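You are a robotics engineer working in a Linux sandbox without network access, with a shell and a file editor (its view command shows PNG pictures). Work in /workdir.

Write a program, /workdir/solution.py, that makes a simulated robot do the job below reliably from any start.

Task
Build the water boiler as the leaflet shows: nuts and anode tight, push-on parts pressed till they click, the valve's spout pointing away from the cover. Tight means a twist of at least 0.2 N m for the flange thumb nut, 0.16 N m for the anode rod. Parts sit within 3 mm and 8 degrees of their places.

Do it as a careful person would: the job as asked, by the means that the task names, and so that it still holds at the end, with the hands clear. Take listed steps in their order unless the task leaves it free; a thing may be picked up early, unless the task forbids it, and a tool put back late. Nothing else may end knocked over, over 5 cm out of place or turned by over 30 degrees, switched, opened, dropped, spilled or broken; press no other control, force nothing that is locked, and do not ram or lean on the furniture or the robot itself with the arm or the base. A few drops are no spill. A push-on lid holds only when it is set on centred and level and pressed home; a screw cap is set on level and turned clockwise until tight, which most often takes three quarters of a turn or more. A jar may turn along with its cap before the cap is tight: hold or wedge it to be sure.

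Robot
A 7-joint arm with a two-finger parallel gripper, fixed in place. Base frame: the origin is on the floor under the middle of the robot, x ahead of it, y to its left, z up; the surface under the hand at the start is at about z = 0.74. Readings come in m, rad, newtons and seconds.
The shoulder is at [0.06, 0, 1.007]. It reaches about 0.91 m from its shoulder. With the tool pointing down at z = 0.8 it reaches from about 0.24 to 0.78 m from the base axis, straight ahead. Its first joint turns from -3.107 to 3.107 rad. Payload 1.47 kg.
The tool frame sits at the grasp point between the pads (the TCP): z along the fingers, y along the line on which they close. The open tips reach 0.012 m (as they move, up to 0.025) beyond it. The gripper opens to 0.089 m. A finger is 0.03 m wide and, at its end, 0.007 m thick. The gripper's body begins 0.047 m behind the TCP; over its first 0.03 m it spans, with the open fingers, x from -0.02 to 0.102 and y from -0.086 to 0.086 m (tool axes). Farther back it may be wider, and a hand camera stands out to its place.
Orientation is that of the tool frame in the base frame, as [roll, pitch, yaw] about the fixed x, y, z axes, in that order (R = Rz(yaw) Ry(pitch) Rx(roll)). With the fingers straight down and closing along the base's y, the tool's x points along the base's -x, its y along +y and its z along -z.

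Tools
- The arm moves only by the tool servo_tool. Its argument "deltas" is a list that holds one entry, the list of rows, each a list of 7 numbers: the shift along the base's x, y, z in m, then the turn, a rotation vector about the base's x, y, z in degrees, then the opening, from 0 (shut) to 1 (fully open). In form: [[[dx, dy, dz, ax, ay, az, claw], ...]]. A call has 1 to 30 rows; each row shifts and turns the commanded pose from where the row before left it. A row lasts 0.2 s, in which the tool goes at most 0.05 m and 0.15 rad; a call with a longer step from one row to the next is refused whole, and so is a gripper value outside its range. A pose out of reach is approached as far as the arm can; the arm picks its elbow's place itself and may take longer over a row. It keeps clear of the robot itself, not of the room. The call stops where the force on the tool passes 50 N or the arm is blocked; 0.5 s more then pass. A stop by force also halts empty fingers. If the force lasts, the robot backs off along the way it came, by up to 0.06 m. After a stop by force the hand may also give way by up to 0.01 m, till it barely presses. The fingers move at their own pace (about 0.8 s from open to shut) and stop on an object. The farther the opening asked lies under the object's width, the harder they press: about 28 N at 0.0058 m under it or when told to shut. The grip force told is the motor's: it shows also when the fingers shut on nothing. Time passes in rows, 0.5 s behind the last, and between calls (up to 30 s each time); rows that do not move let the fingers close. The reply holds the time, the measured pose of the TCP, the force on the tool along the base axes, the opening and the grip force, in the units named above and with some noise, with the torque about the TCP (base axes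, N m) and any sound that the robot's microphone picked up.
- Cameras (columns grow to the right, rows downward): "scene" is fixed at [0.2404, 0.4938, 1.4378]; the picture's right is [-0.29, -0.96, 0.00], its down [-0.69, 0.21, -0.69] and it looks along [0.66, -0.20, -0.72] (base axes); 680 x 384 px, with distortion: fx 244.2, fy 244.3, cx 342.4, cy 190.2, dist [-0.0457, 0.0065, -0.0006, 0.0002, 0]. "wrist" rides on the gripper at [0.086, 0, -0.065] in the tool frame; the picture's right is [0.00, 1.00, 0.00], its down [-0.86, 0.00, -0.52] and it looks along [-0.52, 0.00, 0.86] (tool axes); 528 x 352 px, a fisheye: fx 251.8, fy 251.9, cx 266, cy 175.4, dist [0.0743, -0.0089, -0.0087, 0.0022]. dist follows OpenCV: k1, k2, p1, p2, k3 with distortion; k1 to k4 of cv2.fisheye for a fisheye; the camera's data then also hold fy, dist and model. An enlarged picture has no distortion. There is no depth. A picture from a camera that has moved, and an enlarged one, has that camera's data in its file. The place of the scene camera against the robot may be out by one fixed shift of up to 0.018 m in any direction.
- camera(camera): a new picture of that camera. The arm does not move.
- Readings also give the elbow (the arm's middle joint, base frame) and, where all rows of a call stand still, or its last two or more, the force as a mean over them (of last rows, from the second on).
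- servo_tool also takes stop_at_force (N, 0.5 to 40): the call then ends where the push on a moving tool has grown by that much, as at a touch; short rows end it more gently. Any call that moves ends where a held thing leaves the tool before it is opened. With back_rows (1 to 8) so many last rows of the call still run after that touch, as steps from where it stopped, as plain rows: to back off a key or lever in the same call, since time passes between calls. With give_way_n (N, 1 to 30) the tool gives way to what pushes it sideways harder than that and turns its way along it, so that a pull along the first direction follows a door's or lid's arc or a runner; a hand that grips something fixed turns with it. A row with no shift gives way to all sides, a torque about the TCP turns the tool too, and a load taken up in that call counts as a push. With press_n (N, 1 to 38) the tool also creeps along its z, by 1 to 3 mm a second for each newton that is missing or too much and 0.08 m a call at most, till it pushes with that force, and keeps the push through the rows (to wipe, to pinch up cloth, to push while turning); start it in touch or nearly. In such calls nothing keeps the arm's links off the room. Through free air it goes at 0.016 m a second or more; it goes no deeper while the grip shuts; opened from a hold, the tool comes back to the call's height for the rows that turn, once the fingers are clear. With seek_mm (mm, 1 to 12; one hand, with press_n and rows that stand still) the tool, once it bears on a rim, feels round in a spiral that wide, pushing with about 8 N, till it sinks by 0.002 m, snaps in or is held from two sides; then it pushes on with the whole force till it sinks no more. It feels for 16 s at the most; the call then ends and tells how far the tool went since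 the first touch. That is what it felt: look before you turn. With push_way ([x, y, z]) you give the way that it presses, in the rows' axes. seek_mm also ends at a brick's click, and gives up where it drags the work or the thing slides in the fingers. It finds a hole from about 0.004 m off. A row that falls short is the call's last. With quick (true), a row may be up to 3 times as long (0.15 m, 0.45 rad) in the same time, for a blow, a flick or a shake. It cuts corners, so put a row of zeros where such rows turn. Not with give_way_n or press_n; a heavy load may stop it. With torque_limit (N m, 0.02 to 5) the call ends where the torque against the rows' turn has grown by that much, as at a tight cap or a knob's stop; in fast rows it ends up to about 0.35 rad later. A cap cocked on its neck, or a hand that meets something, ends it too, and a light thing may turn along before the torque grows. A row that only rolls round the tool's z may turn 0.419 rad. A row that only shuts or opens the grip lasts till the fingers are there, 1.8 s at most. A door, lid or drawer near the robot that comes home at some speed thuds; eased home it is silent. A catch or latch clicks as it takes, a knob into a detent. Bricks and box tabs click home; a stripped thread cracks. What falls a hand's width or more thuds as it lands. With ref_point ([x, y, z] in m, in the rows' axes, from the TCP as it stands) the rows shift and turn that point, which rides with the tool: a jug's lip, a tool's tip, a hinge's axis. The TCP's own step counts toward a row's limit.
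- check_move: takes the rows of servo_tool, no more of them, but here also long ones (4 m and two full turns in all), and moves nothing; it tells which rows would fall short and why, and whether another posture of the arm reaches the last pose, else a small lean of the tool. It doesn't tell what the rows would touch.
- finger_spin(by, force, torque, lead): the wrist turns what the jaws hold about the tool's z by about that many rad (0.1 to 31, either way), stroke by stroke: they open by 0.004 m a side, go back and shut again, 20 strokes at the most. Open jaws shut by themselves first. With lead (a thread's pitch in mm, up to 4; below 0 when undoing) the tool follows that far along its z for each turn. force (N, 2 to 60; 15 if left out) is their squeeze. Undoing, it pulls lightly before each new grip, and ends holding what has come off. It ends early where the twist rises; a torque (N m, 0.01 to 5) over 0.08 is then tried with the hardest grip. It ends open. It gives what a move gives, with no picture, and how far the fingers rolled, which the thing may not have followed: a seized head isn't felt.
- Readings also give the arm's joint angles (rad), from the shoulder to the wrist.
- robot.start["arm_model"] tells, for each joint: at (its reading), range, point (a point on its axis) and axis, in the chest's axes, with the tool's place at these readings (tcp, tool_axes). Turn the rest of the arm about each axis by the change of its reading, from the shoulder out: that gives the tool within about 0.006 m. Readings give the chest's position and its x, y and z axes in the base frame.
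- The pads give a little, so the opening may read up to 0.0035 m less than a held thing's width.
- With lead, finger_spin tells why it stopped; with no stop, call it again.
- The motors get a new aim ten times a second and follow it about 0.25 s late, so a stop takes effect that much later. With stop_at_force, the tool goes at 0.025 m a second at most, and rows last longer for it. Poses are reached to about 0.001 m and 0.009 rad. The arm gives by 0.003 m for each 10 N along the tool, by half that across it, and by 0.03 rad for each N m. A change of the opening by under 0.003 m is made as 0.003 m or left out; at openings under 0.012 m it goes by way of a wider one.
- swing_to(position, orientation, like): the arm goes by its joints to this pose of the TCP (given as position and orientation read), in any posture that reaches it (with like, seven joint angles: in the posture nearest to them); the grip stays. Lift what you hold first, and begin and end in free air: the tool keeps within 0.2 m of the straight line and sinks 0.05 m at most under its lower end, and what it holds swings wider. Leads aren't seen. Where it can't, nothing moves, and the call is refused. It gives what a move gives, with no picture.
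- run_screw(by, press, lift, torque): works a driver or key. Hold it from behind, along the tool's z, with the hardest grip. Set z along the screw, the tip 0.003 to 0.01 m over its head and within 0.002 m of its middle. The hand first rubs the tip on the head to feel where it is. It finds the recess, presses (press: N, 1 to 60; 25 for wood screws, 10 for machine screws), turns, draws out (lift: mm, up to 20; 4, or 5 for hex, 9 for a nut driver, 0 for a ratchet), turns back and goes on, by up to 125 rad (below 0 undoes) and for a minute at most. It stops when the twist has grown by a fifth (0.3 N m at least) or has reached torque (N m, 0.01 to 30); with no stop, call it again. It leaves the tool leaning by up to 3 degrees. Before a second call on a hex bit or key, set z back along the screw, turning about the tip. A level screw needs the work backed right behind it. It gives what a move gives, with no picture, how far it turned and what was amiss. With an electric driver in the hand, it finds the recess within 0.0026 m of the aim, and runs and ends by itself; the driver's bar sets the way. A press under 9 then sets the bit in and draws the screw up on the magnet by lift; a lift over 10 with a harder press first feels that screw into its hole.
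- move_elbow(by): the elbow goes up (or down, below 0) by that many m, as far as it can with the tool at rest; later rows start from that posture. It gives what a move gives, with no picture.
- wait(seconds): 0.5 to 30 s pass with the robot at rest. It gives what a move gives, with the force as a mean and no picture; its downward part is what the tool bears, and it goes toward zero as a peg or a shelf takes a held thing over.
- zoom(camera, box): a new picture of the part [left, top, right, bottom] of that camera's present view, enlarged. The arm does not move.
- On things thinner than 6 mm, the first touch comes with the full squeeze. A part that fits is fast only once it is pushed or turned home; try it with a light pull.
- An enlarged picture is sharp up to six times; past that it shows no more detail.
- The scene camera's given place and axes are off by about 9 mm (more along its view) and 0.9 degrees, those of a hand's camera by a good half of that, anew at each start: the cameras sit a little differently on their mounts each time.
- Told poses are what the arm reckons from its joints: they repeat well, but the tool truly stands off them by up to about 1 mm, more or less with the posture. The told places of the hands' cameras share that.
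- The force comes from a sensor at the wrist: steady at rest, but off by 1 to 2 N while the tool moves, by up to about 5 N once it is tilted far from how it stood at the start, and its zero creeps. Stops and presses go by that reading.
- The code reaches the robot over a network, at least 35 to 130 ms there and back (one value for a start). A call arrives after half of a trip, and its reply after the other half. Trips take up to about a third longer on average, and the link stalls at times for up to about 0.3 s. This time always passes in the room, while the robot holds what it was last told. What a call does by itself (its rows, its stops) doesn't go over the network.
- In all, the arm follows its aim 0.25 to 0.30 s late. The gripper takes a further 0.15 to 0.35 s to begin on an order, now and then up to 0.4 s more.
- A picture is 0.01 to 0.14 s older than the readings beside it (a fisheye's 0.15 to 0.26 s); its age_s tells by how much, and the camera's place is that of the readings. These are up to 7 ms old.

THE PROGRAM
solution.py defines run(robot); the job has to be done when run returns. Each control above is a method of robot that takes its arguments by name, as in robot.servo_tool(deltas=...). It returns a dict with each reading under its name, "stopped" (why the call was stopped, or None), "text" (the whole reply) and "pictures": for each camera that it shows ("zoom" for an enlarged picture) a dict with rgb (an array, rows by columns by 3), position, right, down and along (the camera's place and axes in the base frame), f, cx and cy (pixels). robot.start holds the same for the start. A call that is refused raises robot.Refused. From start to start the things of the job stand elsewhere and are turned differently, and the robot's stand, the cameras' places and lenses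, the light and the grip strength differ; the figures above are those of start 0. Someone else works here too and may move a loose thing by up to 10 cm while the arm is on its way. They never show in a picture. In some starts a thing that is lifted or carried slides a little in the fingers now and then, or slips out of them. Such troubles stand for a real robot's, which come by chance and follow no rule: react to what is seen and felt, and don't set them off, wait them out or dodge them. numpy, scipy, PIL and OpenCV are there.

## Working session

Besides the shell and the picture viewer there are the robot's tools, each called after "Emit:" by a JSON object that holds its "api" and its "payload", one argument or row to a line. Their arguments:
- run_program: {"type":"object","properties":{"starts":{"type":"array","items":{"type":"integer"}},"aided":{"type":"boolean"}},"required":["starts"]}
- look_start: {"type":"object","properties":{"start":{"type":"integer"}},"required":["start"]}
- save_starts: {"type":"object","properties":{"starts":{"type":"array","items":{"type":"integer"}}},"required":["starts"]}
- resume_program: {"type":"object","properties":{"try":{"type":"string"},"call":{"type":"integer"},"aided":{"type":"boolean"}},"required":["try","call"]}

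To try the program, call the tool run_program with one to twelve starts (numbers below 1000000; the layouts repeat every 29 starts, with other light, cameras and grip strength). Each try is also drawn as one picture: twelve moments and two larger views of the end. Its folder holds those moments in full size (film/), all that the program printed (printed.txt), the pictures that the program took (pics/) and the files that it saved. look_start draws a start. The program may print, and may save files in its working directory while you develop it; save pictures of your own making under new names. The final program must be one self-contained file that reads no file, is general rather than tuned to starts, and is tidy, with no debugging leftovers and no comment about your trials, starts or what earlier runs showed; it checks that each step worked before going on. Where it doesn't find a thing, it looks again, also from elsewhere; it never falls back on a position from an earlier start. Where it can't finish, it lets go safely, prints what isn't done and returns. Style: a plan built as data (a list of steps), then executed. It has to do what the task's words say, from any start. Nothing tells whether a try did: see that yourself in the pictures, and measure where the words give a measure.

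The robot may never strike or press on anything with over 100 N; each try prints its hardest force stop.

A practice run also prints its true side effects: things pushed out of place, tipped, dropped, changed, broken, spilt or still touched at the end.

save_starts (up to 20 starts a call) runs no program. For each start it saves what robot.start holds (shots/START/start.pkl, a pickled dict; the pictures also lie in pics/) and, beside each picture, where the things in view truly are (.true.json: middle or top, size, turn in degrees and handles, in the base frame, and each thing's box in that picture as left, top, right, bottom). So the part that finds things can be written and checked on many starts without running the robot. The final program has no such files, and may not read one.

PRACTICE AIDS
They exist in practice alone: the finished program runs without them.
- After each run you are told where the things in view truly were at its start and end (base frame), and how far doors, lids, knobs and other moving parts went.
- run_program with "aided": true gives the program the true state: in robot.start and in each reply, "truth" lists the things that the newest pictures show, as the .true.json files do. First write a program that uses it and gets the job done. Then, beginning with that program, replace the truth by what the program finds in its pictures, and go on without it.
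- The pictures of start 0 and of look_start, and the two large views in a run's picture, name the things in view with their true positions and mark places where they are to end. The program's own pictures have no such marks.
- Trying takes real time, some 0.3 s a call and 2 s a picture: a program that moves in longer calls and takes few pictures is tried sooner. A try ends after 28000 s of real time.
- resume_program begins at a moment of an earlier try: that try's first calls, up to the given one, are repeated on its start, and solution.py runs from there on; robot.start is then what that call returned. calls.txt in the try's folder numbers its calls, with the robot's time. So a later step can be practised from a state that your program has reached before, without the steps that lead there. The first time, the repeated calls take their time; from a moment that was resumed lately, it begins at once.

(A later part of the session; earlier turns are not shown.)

View /workdir/v/a.png

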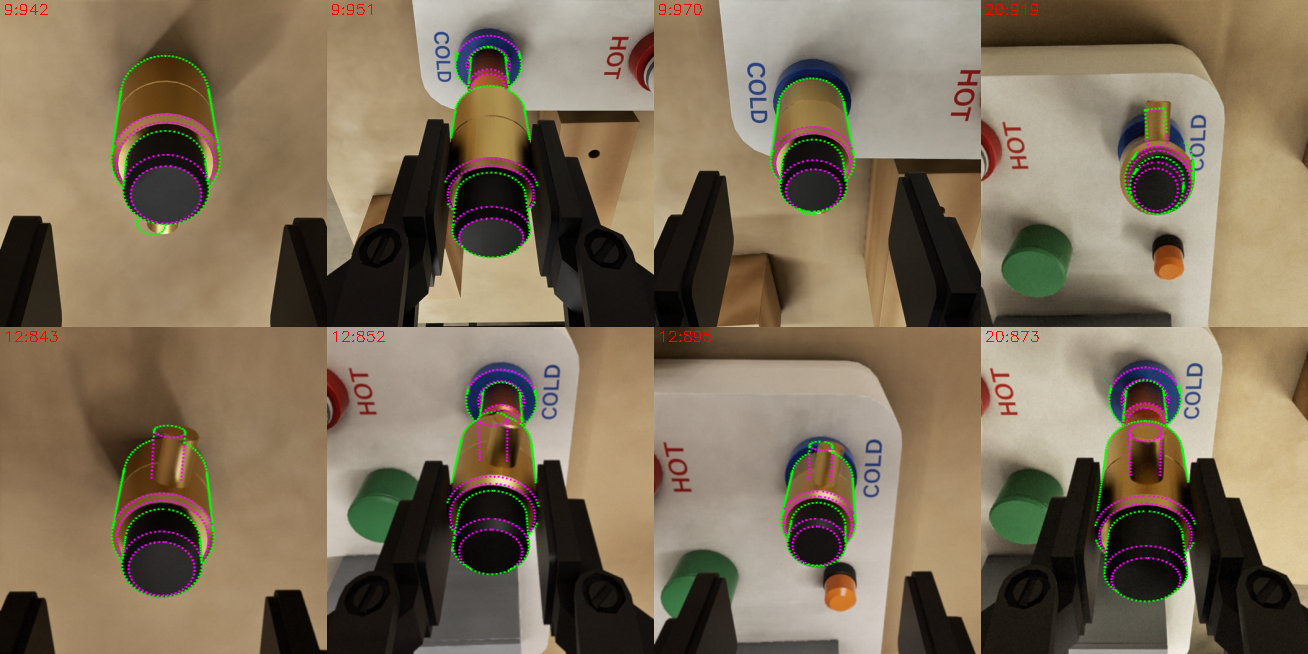

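```bash
cd /workdir && for f in $(grep -l "=== pipe cap" keep/019*/log.txt); do sed -n '/=== pipe cap/,/=== valve/p' $f | grep -B3 -A3 heard | grep -q "sv\|stop_at\|seek" && { echo $f; sed -n '/=== pipe cap/,/=== valve/p' $f | grep -B3 -A4 heard | cut -c1-250; }; done; grep -n "INSPECT" keep/019*/log.txt | sed 's/.*INSPECT//' | awk '{for(i=1;i<=NF;i++){if($i=="dz")dz=$(i+1); if($i=="tilt"&&!t){t=$(i+1)}; if($i=="share")s=$(i+1); if($i=="colour")c=$(i+1)}; k=$1 ($2=="dz"?"":$2); n[k]++; if(!(k in lo)||dz<lo[k])lo[k]=dz; if(!(k in hi)||dz>hi[k])hi[k]=dz; if(t>T[k])T[k]=t; if(!(k in S)||s<S[k])S[k]=s; if(!(k in C)||c<C[k])C[k]=c; t=0} END{for(k in n)print k,n[k],"dz",lo[k],hi[k],"tilt",T[k],"share",S[k],"col",C[k]}'
```

```text
keep/019_start9/log.txt
      foot [121.8  49.8 130.4]
  [832] servo_tool {'stop_at_force': 5} t 2030.2 p [0.5022, 0.2936, 0.907] f [0.3, 0.1, 0.2] tq [-0.02, 0.04, -0.01] w 0.0295 27.5 | stopped in row 3: the force on the tool changed by as much as was asked; the commanded pose now lies on the row's lin
      foot [121.8  49.8 130.4]
  [833] servo_tool {'press_n': 8, 'seek_mm': 3, 'push_way': [0, 0, -1]} t 2035.5 p [0.5013, 0.2925, 0.8889] f [0.1, 0.2, -0.2] tq [0.01, -0.08, -0.04] w 0.0295 27.1 | the tool went since the first touch: [-0.0005, -0.0002, -0.0014] / heard: snap / st
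      foot [122.3  48.8 112.4]
      nudge [-0.  -0.   0.9] -> [-2.  -2.2  0.8] z 889.0
   release[835] foot [122.2  48.7 112.5] tilt 0.4 f [-1.7 -2.1  1.1] 
   fit[839] look_at_tank tank d [-0.4 -0.3  0. ] [ 0.  -0.1  0.1] 0.9
anodecap 11 dz 0.4 0.8 tilt 1.2 share 0.62 col 0.96
redcollar 10 dz -1.5 0.3 tilt 2.9 share 0.62 col 0.95
nut 47 dz -0.9 0.8 tilt 2.9 share 0.61 col 0.96
bluecollar 10 dz -1.6 0.4 tilt 3.1 share 0.67 col 0.87
thermostat 11 dz -0.6 0.7 tilt 2.1 share 0.79 col 0.43
gasket 12 dz -1.2 0.2 tilt 2.3 share 0.77 col 0.75
pipecap 10 dz -1.2 -0.2 tilt 2.1 share 0.42 col 0.42
bush 48 dz -1.7 1.8 tilt 2.4 share 0.76 col 0.79
element 12 dz -0.9 0.1 tilt 1.0 share 0.76 col 0.62
knob 10 dz 0.1 0.8 tilt 2.0 share 0.83 col 0.79
anode 11 dz -2.4 -0.7 tilt 3.0 share 0.76 col 0.95
lamp 11 dz -0.3 0.4 tilt 1.8 share 0.68 col 0.62
valve 8 dz -0.9 0.9 tilt 1.4 share 0.80 col 0.79
cover 11 dz -0.6 0.5 tilt 0.5 share 0.75 col 0.92
```

```bash
cd /workdir && ./lg.sh 019 11 "=== valve" | grep -v "look_at_" | cut -c1-170 | head -9; echo; ./lg.sh 019 16 "=== elem" "=== bush" | grep -v "look_at_" | cut -c1-230 | head -22; echo; ./lg.sh 019 17 "take.38" "take.39" | cut -c1-170; python3 - <<'E'
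exec(open('/workdir/dev.py').read())
D,_=recs('019',11)
for t in D['trace']:
    if 872<=t[0]<=881: print(t[0],t[2][:3,3],t[2][:3,2].round(2),t[3].round(2))
for k,p,t in D['things']:
    if p is not None: print(k,p[:3,3],round(heading(p[:3,0])/DEG),round(t,2))
D,_=recs('019',17)
for t in D['trace']:
    if 383<=t[0]<=390: print(t[0],t[2][:3,3],t[4:])
E
```

```text
=== valve [856] t 2058.4 cpu 135
 take[862] valve at [0.392 0.504 0.751] tilt 89 lean -30 59 roll 0.17 cost 5.0 w 30.0 46.0 grip [-7. -0. 30.1] 
 fit[866] take valve d [ 1.2 0. -0.4] [ 0.9 -14.1 -0.4] 0.79
 held w 0.0285 26.3 f [ 0. -1.3 2.2] q [ 1.01 0.99 0.22 1.1 -0.57 1.5 -0.3 ]
 [878] sv {'stop_at_force': 4} f [0.5, -0.4, -2.0] w 0.0285 26.7 | stopped in row 3 touch
 foot [-21.4 497.4 8.9]
 release[878] foot [-21.4 497.4 8.9] tilt 0.1 f [ 0.5 -0.4 -2. ] 
TROUBLE[880] no free way was found ['attempt', 'fetch', 'locate', 'view_from_above', 'travel']
valve: no free way was found.

=== element [132] t 188.6 cpu 26
 take[138] element at [ 0.306 -0.426 0.793] tilt 0 lean 0 0 roll 0.0 cost 0.6 w 33.8 49.8 grip [ 0. 0. 102.5] truth d[ 0. -0. 1.] tilt 0 yaw -83.0 z [6, 101]
 fit[142] take element d [0.3 0.6 0.3] [0. 0. 0.] 0.86
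 [147] sv {'stop_at_force': 10} f [-0.3, 0.5, 0.2] w 0.034 24.0 | stops so far: 1, the hardest at 50 N / stopped in row 1: the force on the tool passed its limit at 50 N (the readings are from after the stop)
 foot [ 339.5 -140.4 5.2]
 release[147] foot [ 339.5 -140.4 5.2] tilt 0.4 f [-0.3 0.5 0.2] truth d[ 0. -1. 1.] tilt 0 yaw -73.0 z [6, 101]
 [148] sv {} f [0.3, 0.4, 0.0] w 0.0428 0.0 | stops so far: 1, the hardest at 50 N 
TROUBLE[148] the element is stuck ['<lambda>', 'attempt', 'fetch', 'g', 'take']
element: the element is stuck.
 [149] sv {'stop_at_force': 15} f [0.1, 0.0, 0.3] w 0.0428 0.1 | stops so far: 1, the hardest at 50 N 
 [150] sv {} f [0.3, 0.3, -0.1] w 0.0887 0.0 | stops so far: 1, the hardest at 50 N 
 [151] sv {} f [-0.2, 0.0, -0.1] w 0.0887 0.0 | stops so far: 1, the hardest at 50 N 
 [152] sv {} f [-0.3, 0.0, 0.0] w 0.0887 0.1 | stops so far: 1, the hardest at 50 N 
 [153] sv {} f [-0.1, -0.2, 0.1] w 0.0887 0.0 | stops so far: 1, the hardest at 50 N 
 take[154] element at [ 0.306 -0.426 0.795] tilt 0 lean 0 0 roll -0.01 cost 0.7 w 33.8 49.8 grip [ 0.4 0. 102.5] truth d[-0. -0. -1.] tilt 0 yaw -73.0 z [6, 101]
 [155] sv {} f [0.0, 0.2, 0.4] w 0.05 0.0 | stops so far: 1, the hardest at 50 N 
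 [156] sv {} f [0.5, 0.1, 0.1] w 0.05 0.1 | stops so far: 1, the hardest at 50 N 
 [157] sv {} f [0.0, 0.2, 0.1] w 0.05 0.0 | stops so far: 1, the hardest at 50 N 
 fit[158] take element d [-0.2 -0.1 -1.2] [ 0. -0. 1.7] 0.9
 [159] sv {} f [-0.2, 0.3, 0.1] w 0.05 0.0 | stops so far: 1, the hardest at 50 N 
 [160] sv {'stop_at_force': 7} f [0.5, 0.4, 0.4] w 0.05 0.1 | stops so far: 1, the hardest at 50 N 
 [161] sv {} f [0.1, 0.5, 0.3] w 0.0337 22.4 | stops so far: 1, the hardest at 50 N 

 take[380] nut at [ 0.391 -0.328 0.747] tilt 0 lean 0 0 roll 0.0 cost 0.9 w 26.6 42.6 grip [ 0. 0. 27.8] truth d[1. 0. 0.] tilt 0 yaw 14.0 z [0, 14]
 fit[384] take nut d [ 0.1 -0.6 0.1] [0. 0. 0.] 0.86
TROUBLE[389] the fingers did not close on the nut as they should ['<lambda>', 'attempt', 'fetch', 'g', 'take']
nut: the fingers did not close on the nut as they should.
 take[394] nut at [ 0.338 -0.342 0.747] tilt 0 lean 0 0 roll 0.0 cost 0.9 w 26.6 42.6 grip [ 0. 0. 27.8] truth d[1. 1. 0.] tilt 0 yaw 17.0 z [0, 14]
872 [0.394  0.4967 0.8236] [ 0.21 -0.48 -0.85] [ 1.01  0.93  0.22  1.09 -0.56  1.56 -0.33]
873 [0.366  0.4977 0.8132] [ 0.55 -0.65 -0.52] [ 1.5   1.13 -0.33  1.01 -0.52  1.66  2.25]
874 [0.3659 0.4974 0.7946] [ 0.55 -0.66 -0.52] [ 1.5   1.16 -0.33  1.   -0.51  1.64  2.27]
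875 [0.366  0.4969 0.7941] [ 0.55 -0.66 -0.52] [ 1.5   1.16 -0.33  1.   -0.51  1.64  2.27]
877 [0.3631 0.4995 0.7748] [ 0.62 -0.72 -0.31] [ 1.51  1.48 -0.4   0.61 -0.58  1.87  2.2 ]
878 [0.3629 0.5005 0.7665] [ 0.62 -0.72 -0.32] [ 1.49  1.52 -0.4   0.54 -0.57  1.89  2.19]
879 [0.3639 0.4996 0.7667] [ 0.62 -0.72 -0.32] [ 1.5   1.51 -0.4   0.56 -0.57  1.88  2.2 ]
880 [0.3633 0.4996 0.8163] [ 0.62 -0.72 -0.32] [ 1.54  1.34 -0.4   0.75 -0.59  1.85  2.19]
881 [0.3634 0.4994 0.8566] [ 0.62 -0.72 -0.32] [ 1.55  1.25 -0.42  0.81 -0.61  1.87  2.15]
tank [ 0.4364 -0.0135  0.7408] 4 0.88
leaflet [0.7141 0.0561 0.7427] 7 0.9
rack [ 0.5231 -0.2713  0.7408] -91 0.73
stand [ 0.3448 -0.4185  0.7398] 179 0.83
valve [0.38 0.48 0.74] 30 0.84
383 [ 0.3915 -0.328   0.8277] (array([-0.4, -0.8, -0.8]), 0.0421, 0.1)
385 [ 0.3911 -0.3291  0.813 ] (array([-0.1, -0.8, -0.9]), 0.0421, 0.1)
386 [ 0.3912 -0.3291  0.7674] (array([-0.2, -0.7, -0.7]), 0.0421, 0.0)
387 [ 0.3912 -0.3292  0.7675] (array([-0.1, -0.7, -0.7]), 0.018, 0.1)
388 [ 0.3912 -0.3292  0.7675] (array([-0.3, -0.8, -0.8]), 0.018, 0.1)
389 [ 0.3912 -0.3292  0.7675] (array([-0.2, -0.6, -0.7]), 0.0421, 0.1)
390 [ 0.3911 -0.3291  0.8076] (array([-0.2, -0.8, -0.9]), 0.0421, 0.1)
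```

```bash
cd /workdir && for s in 9 11 14 16 19 27; do grep -E "take\[|TROUBLE.*not in the fingers|^      foot|IS ON" runs/019_start$s/log.txt | grep -B2 -A1 "TROUBLE" | grep -v "^--" | sed -e 's/cost.*truth/ /' -e "s/ \['.*//" -e 's/  */ /g' | cut -c1-110 | tr '\n' '|' | sed 's/|/\n/g' | sed "s/^/$s /"; done; python3 ov.py 4 0.62 019:14:$(grep -E "fit.*(take|look_at_held) knob" runs/019_start14/log.txt | sed 's/.*fit\[\([0-9]*\)\].*/\1/' | uniq | sed -n '2,3p' | awk '{printf "%s%s,%sr", (NR>1?",":""),$1,$1}')
```

```text
9  take[494] thermostat at [ 0.759 -0.001 0.758] tilt 91 lean 50 -41 roll -0.0 d[-0. -0. 1.] tilt 90 yaw 150.0 z
9  foot [406.1 173.2 66.3]
9 TROUBLE[505] the thermostat is not in the fingers
9  take[510] thermostat at [0.675 0.076 0.757] tilt 90 lean 0 0 roll -0.0 d[0. 0. 2.] tilt 90 yaw -32.0 z [-4, 4
9  take[608] cover at [0.285 0.618 0.78 ] tilt 0 lean 0 0 roll 0.0 d[ 0. -0. -1.] tilt 0 yaw -59.0 z [0, 78]
9  foot [-269. 72. 17.1]
9 TROUBLE[618] the cover is not in the fingers
9  take[623] cover at [0.284 0.618 0.78 ] tilt 0 lean 0 0 roll 0.0 d[ 0. -0. -1.] tilt 0 yaw -59.0 z [0, 78]
9  take[770] red collar at [0.075 0.672 0.745] tilt 0 lean 0 0 roll 0.0 d[ 1. -1. 0.] tilt 0 yaw 61.0 z [0, 11]
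9  foot [-191.5 72.7 149.8]
9 TROUBLE[781] the red collar is not in the fingers
9  take[787] red collar at [0.322 0.58 0.745] tilt 0 lean 0 0 roll 0.0 d[ 0. 0. -0.] tilt 0 yaw 128.0 z [0, 11]
9  take[896] valve at [0.04 0.573 0.768] tilt 0 lean 0 0 roll 0.0 cost 0.7 w 30.0 46.0 grip [ 0. 0. 46.3] 
9  foot [-185.7 -165.7 44.6]
9 TROUBLE[907] the valve is not in the fingers
9  take[913] valve at [0.088 0.468 0.752] tilt 89 lean -30 59 roll -0.17 cost 4.4 w 30.0 46.0 grip [-22.1 0. 36.
11  take[111] gasket at [ 0.366 -0.173 0.746] tilt 0 lean 0 0 roll 0.0 d[ 0. -1. 0.] tilt 0 yaw -28.0 z [0, 12]
11 TROUBLE[121] the gasket is not in the fingers
11  take[126] gasket at [ 0.306 -0.169 0.746] tilt 0 lean 0 0 roll 0.0 d[-0. -1. 0.] tilt 0 yaw -34.0 z [0, 12]
11  foot [-70.7 -0.1 42.8]
11  take[181] bush at [ 0.651 -0.005 0.746] tilt 0 lean 0 0 roll 0.0 d[-0. -1. -0.] tilt 0 yaw 55.0 z [0, 12]
11 TROUBLE[191] the bush is not in the fingers
11  take[196] bush at [0.646 0.001 0.746] tilt 0 lean 0 0 roll 0.0 cost 2.2 w 17.7 33.7 grip [-4. 0. 27.9] 
11  take[536] thermostat at [ 0.68 -0.259 0.758] tilt 91 lean 50 -41 roll -0.0 d[-1. -1. 1.] tilt 90 yaw 150.0 z 
11  foot [161.3 -23.4 143.3]
11 TROUBLE[547] the thermostat is not in the fingers
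11  take[553] thermostat at [ 0.674 -0.126 0.759] tilt 91 lean 40 -51 roll -0.17 d[ 0. -1. 0.] tilt 90 yaw -28.0 
14  foot [ 52.6 -60.4 101.7]
14  take[670] knob at [0.435 0.235 0.749] tilt 0 lean 0 0 roll 0.0 d[-1. 1. -0.] tilt 0 yaw 21.0 z [0, 18]
14 TROUBLE[680] the knob is not in the fingers
14  take[685] knob at [0.561 0.287 0.749] tilt 0 lean 0 0 roll 0.0 d[-1. 0. -0.] tilt 180 yaw -158.0 z [0, 18]
16  take[181] bush at [0.423 0.103 0.746] tilt 0 lean 0 0 roll 0.0 d[0. 0. 0.] tilt 0 yaw 165.0 z [0, 12]
16  foot [-167.3 -53.8 129.6]
16 TROUBLE[192] the bush is not in the fingers
16  take[199] bush at [0.451 0.114 0.746] tilt 0 lean 0 0 roll 0.0 d[ 1. -0. 0.] tilt 180 yaw 155.0 z [0, 12]
16  take[252] bush at [0.399 0.392 0.746] tilt 0 lean 0 0 roll 0.0 d[ 0. -0. 0.] tilt 0 yaw -157.0 z [0, 12]
16  foot [-324.6 -1.1 44.8]
16 TROUBLE[263] the bush is not in the fingers
16  take[268] bush at [0.485 0.229 0.749] tilt 89 lean -40 49 roll 0.0 d[ 0. -0. 0.] tilt 90 yaw 140.0 z [-4, 22]
19  take[711] red collar at [0.302 0.558 0.745] tilt 0 lean 0 0 roll 0.0 d[ 0. 1. -0.] tilt 0 yaw -118.0 z [0, 11
19  foot [-392.5 60.3 45.8]
19 TROUBLE[722] the red collar is not in the fingers
19  take[729] red collar at [0.492 0.468 0.745] tilt 0 lean 0 0 roll 0.0 d[ 0. 0. -0.] tilt 0 yaw -94.0 z [0, 11]
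19  foot [-363.5 109.6 44.9]
19 TROUBLE[740] the red collar is not in the fingers
19  take[746] red collar at [0.532 0.444 0.745] tilt 0 lean 0 0 roll 0.0 d[ 1. 1. -0.] tilt 0 yaw -74.0 z [0, 11]
27  foot [-110. -42.4 116.3]
27  take[193] bush at [0.27 0.295 0.746] tilt 0 lean 0 0 roll 0.0 d[ 1. -1. -0.] tilt 0 yaw -155.0 z [0, 12]
27 TROUBLE[203] the bush is not in the fingers
27  take[208] bush at [0.226 0.36 0.746] tilt 0 lean 0 0 roll 0.0 d[ 1. -1. 0.] tilt 180 yaw -134.0 z [0, 12]
```

View /workdir/v/a.png

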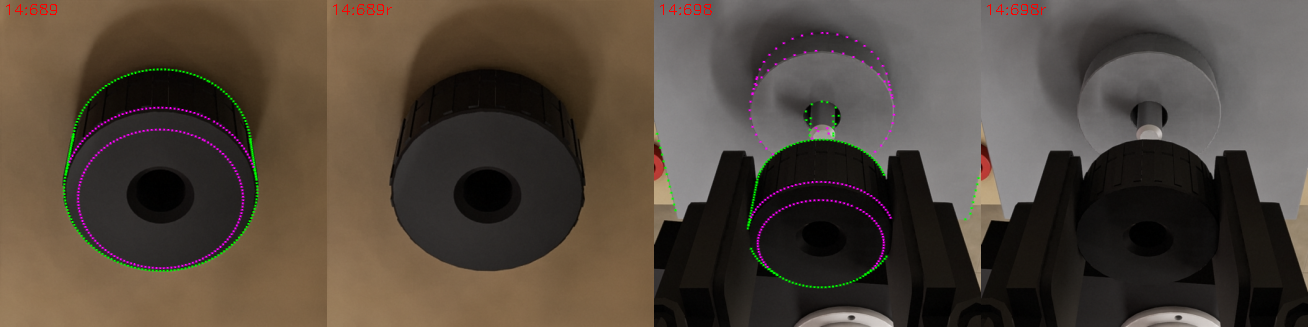

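```bash
cd /workdir && cat ex/why.py; cat ex/plan.py; python3 - <<'E'
exec(open('/workdir/dev.py').read())
D,_=recs('019',4)
d='runs/019_start4'
z=[int(l.split()[0]) for l in open(d+'/calls.txt') if l.split()[-1]=='zoom']
p=Picture(raw(pic(d,z[-1])),D['told'],D['mount'],.0887,D['tint'])
for k,po,t in D['things']:
    if k in('nut','anode','rack','thermostat'): print(k,po[:3,3],round(tilt(po)/DEG),round(t,2))
im=draw(p,[(SHAPES[k],po) for k,po,t in D['things'] if k in('nut','anode','rack','thermostat')],2)
mont([im[200:760,250:810],cv2.resize(p.rgb[100:380,125:405,::-1],None,fx=2,fy=2)],'v/a.png',2)
E
```

```text
src=open('/workdir/ex/plan.py').read(); exec(src[:src.index('def one')])
import collections
s=int(sys.argv[1]); kind=sys.argv[2]; B=builder(s)
for st in PLAN:
    t=max(B.scene.of_kind(st.part),key=lambda t:t.trust)
    if st.part==kind: break
    B.scene.things.remove(t); B.scene.tank.shape=B.scene.tank.shape.joined(t.shape,st.pose(st.home))
rel=B.scene.relief(t); print('r',B.polar(t.middle),'head',wrap(heading(t.pose[:3,2])-B.polar(t.middle)[1])/DEG,'tilt',tilt(t.pose)/DEG,t.middle, [(o.kind,round(o.shape.distance(o.pose,t.skin).min(),3)) for o in B.scene.things if o is not t and o.shape.distance(o.pose,t.skin).min()<.08])
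for name,targets,sl in(('direct',[B.scene.tank.pose@st.pose(st.loose,2*np.pi*k/st.turns) for k in range(st.turns)],(-50,20)),('stage',next(B.resting_places(t)),(-50,60))):
    G=GraspPlanner(B.arm,rel,t,targets,sl); C=collections.Counter()
    for c,att,w,b in sorted(G.attitudes(),key=lambda o:o[0]):
        tag='end' if abs(att[:3,1]@t.pose[:3,2])>.5 else 'side'; gs=list(G.grips(att,w,b)); r=0
        for gc,g in gs:
            tool=t.pose@inverse(g); k=1
            if np.isfinite(rel.crowding(tool,w+.008)):
                k=2
                if np.isfinite(G.strain(tool,.06)):
                    k=3
                    if G.spares_part(g,w,w+.008):
                        k=4
                        if any(np.isfinite(rel.crowding(T@inverse(g),w+.009)) for T in targets):
                            k=5
                            if any(np.isfinite(G.cost_at(T,g,w+.009,(st.entry+22-st.loose)*MM if name=="direct" else .06)) for T in targets): k=6
            r=max(r,k)
        C[tag,['nogrip','crowd','reach','part','crowd2','reach2','ok'][r]]+=1
    print(name,dict(C))
exec(open('/workdir/dev.py').read())
import _all
SC=pickle.load(open('data/scenes.pkl','rb')); CAL=pickle.load(open('data/cal.pkl','rb'))
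class FR: pass
def builder(s):
    r=FR(); r.start=pickle.load(open(f'shots/{s}/start.pkl','rb')); B=Builder(r); B.arm.mount=CAL[s][0]; c,th=SC[s]; B.scene.set_table(c)
    for t,(k,p,q) in zip(B.scene.things,th): t.pose,t.trust=p,q
    e,st=B.scene.of_kind('element')[0],B.scene.of_kind('stand')[0]
    if not st.trust: st.pose=standing_at(*e.pose[:2,3],yaw=heading(e.pose[:3,0]))
    return B
def one(s):
    B=builder(s); out=[]; t0=time.time()
    B.locate=lambda t:None
    def take(t,g):
        a=t.pose@inverse(g.grip); b=g.target@inverse(g.grip); f=lambda a:round(np.arctan2(a[2,0],-a[2,2])/DEG)
        cur.append('%s%d/%d%s:%.1f'%('' if t.kind==st.part else t.kind+' ',f(a),f(b),'e' if abs(g.grip[1,2])>.5 else 'r' if abs(a[2,1])>.1 else '',g.cost)); B.last=t
    def set_down(p): B.last.pose=p
    B.take=take; B.set_down=set_down
    for st in PLAN:
        cur=[]; t=max(B.scene.of_kind(st.part),key=lambda t:t.trust); t1=time.time()
        try:
            if st.part=='cover': B.clear_round_tank(st)
            B.fetch(st,t)
        except Trouble as e: cur.append('FAIL')
        if len(cur)>1 or cur[0]=='FAIL' or float(cur[0].split(':')[1])>4 or time.time()-t1>5: out.append(f"{st.part}[{' > '.join(cur)}]{round(time.time()-t1)}s")
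        B.scene.things.remove(t); B.scene.tank.shape=B.scene.tank.shape.joined(t.shape,st.pose(st.home))
    print(s,' '.join(out),'| total',round(time.time()-t0),flush=True)
if __name__=='__main__':
    cv2.setNumThreads(1)
    import multiprocessing as mp
    mp.get_context('fork').Pool(2).map(one,[int(a) for a in sys.argv[1:]] or ALL,1)
rack [0.6087 0.2305 0.7378] 0 0.74
thermostat [0.5932 0.3535 0.7615] 90 0.79
anode [0.7599 0.3087 0.7557] 94 0.55
nut [1.1306 0.2243 0.7398] 0 0.51
```

```bash
cd /workdir && wc -l src/*.py
```

```text
  102 src/00_head.py
  198 src/10_solids.py
   98 src/20_parts.py
   23 src/25_colours.py
  226 src/30_fit.py
  181 src/40_arm.py
  175 src/60_find.py
  172 src/65_scene.py
  179 src/70_plan.py
  167 src/75_pilot.py
  391 src/80_build.py
 1912 total
```

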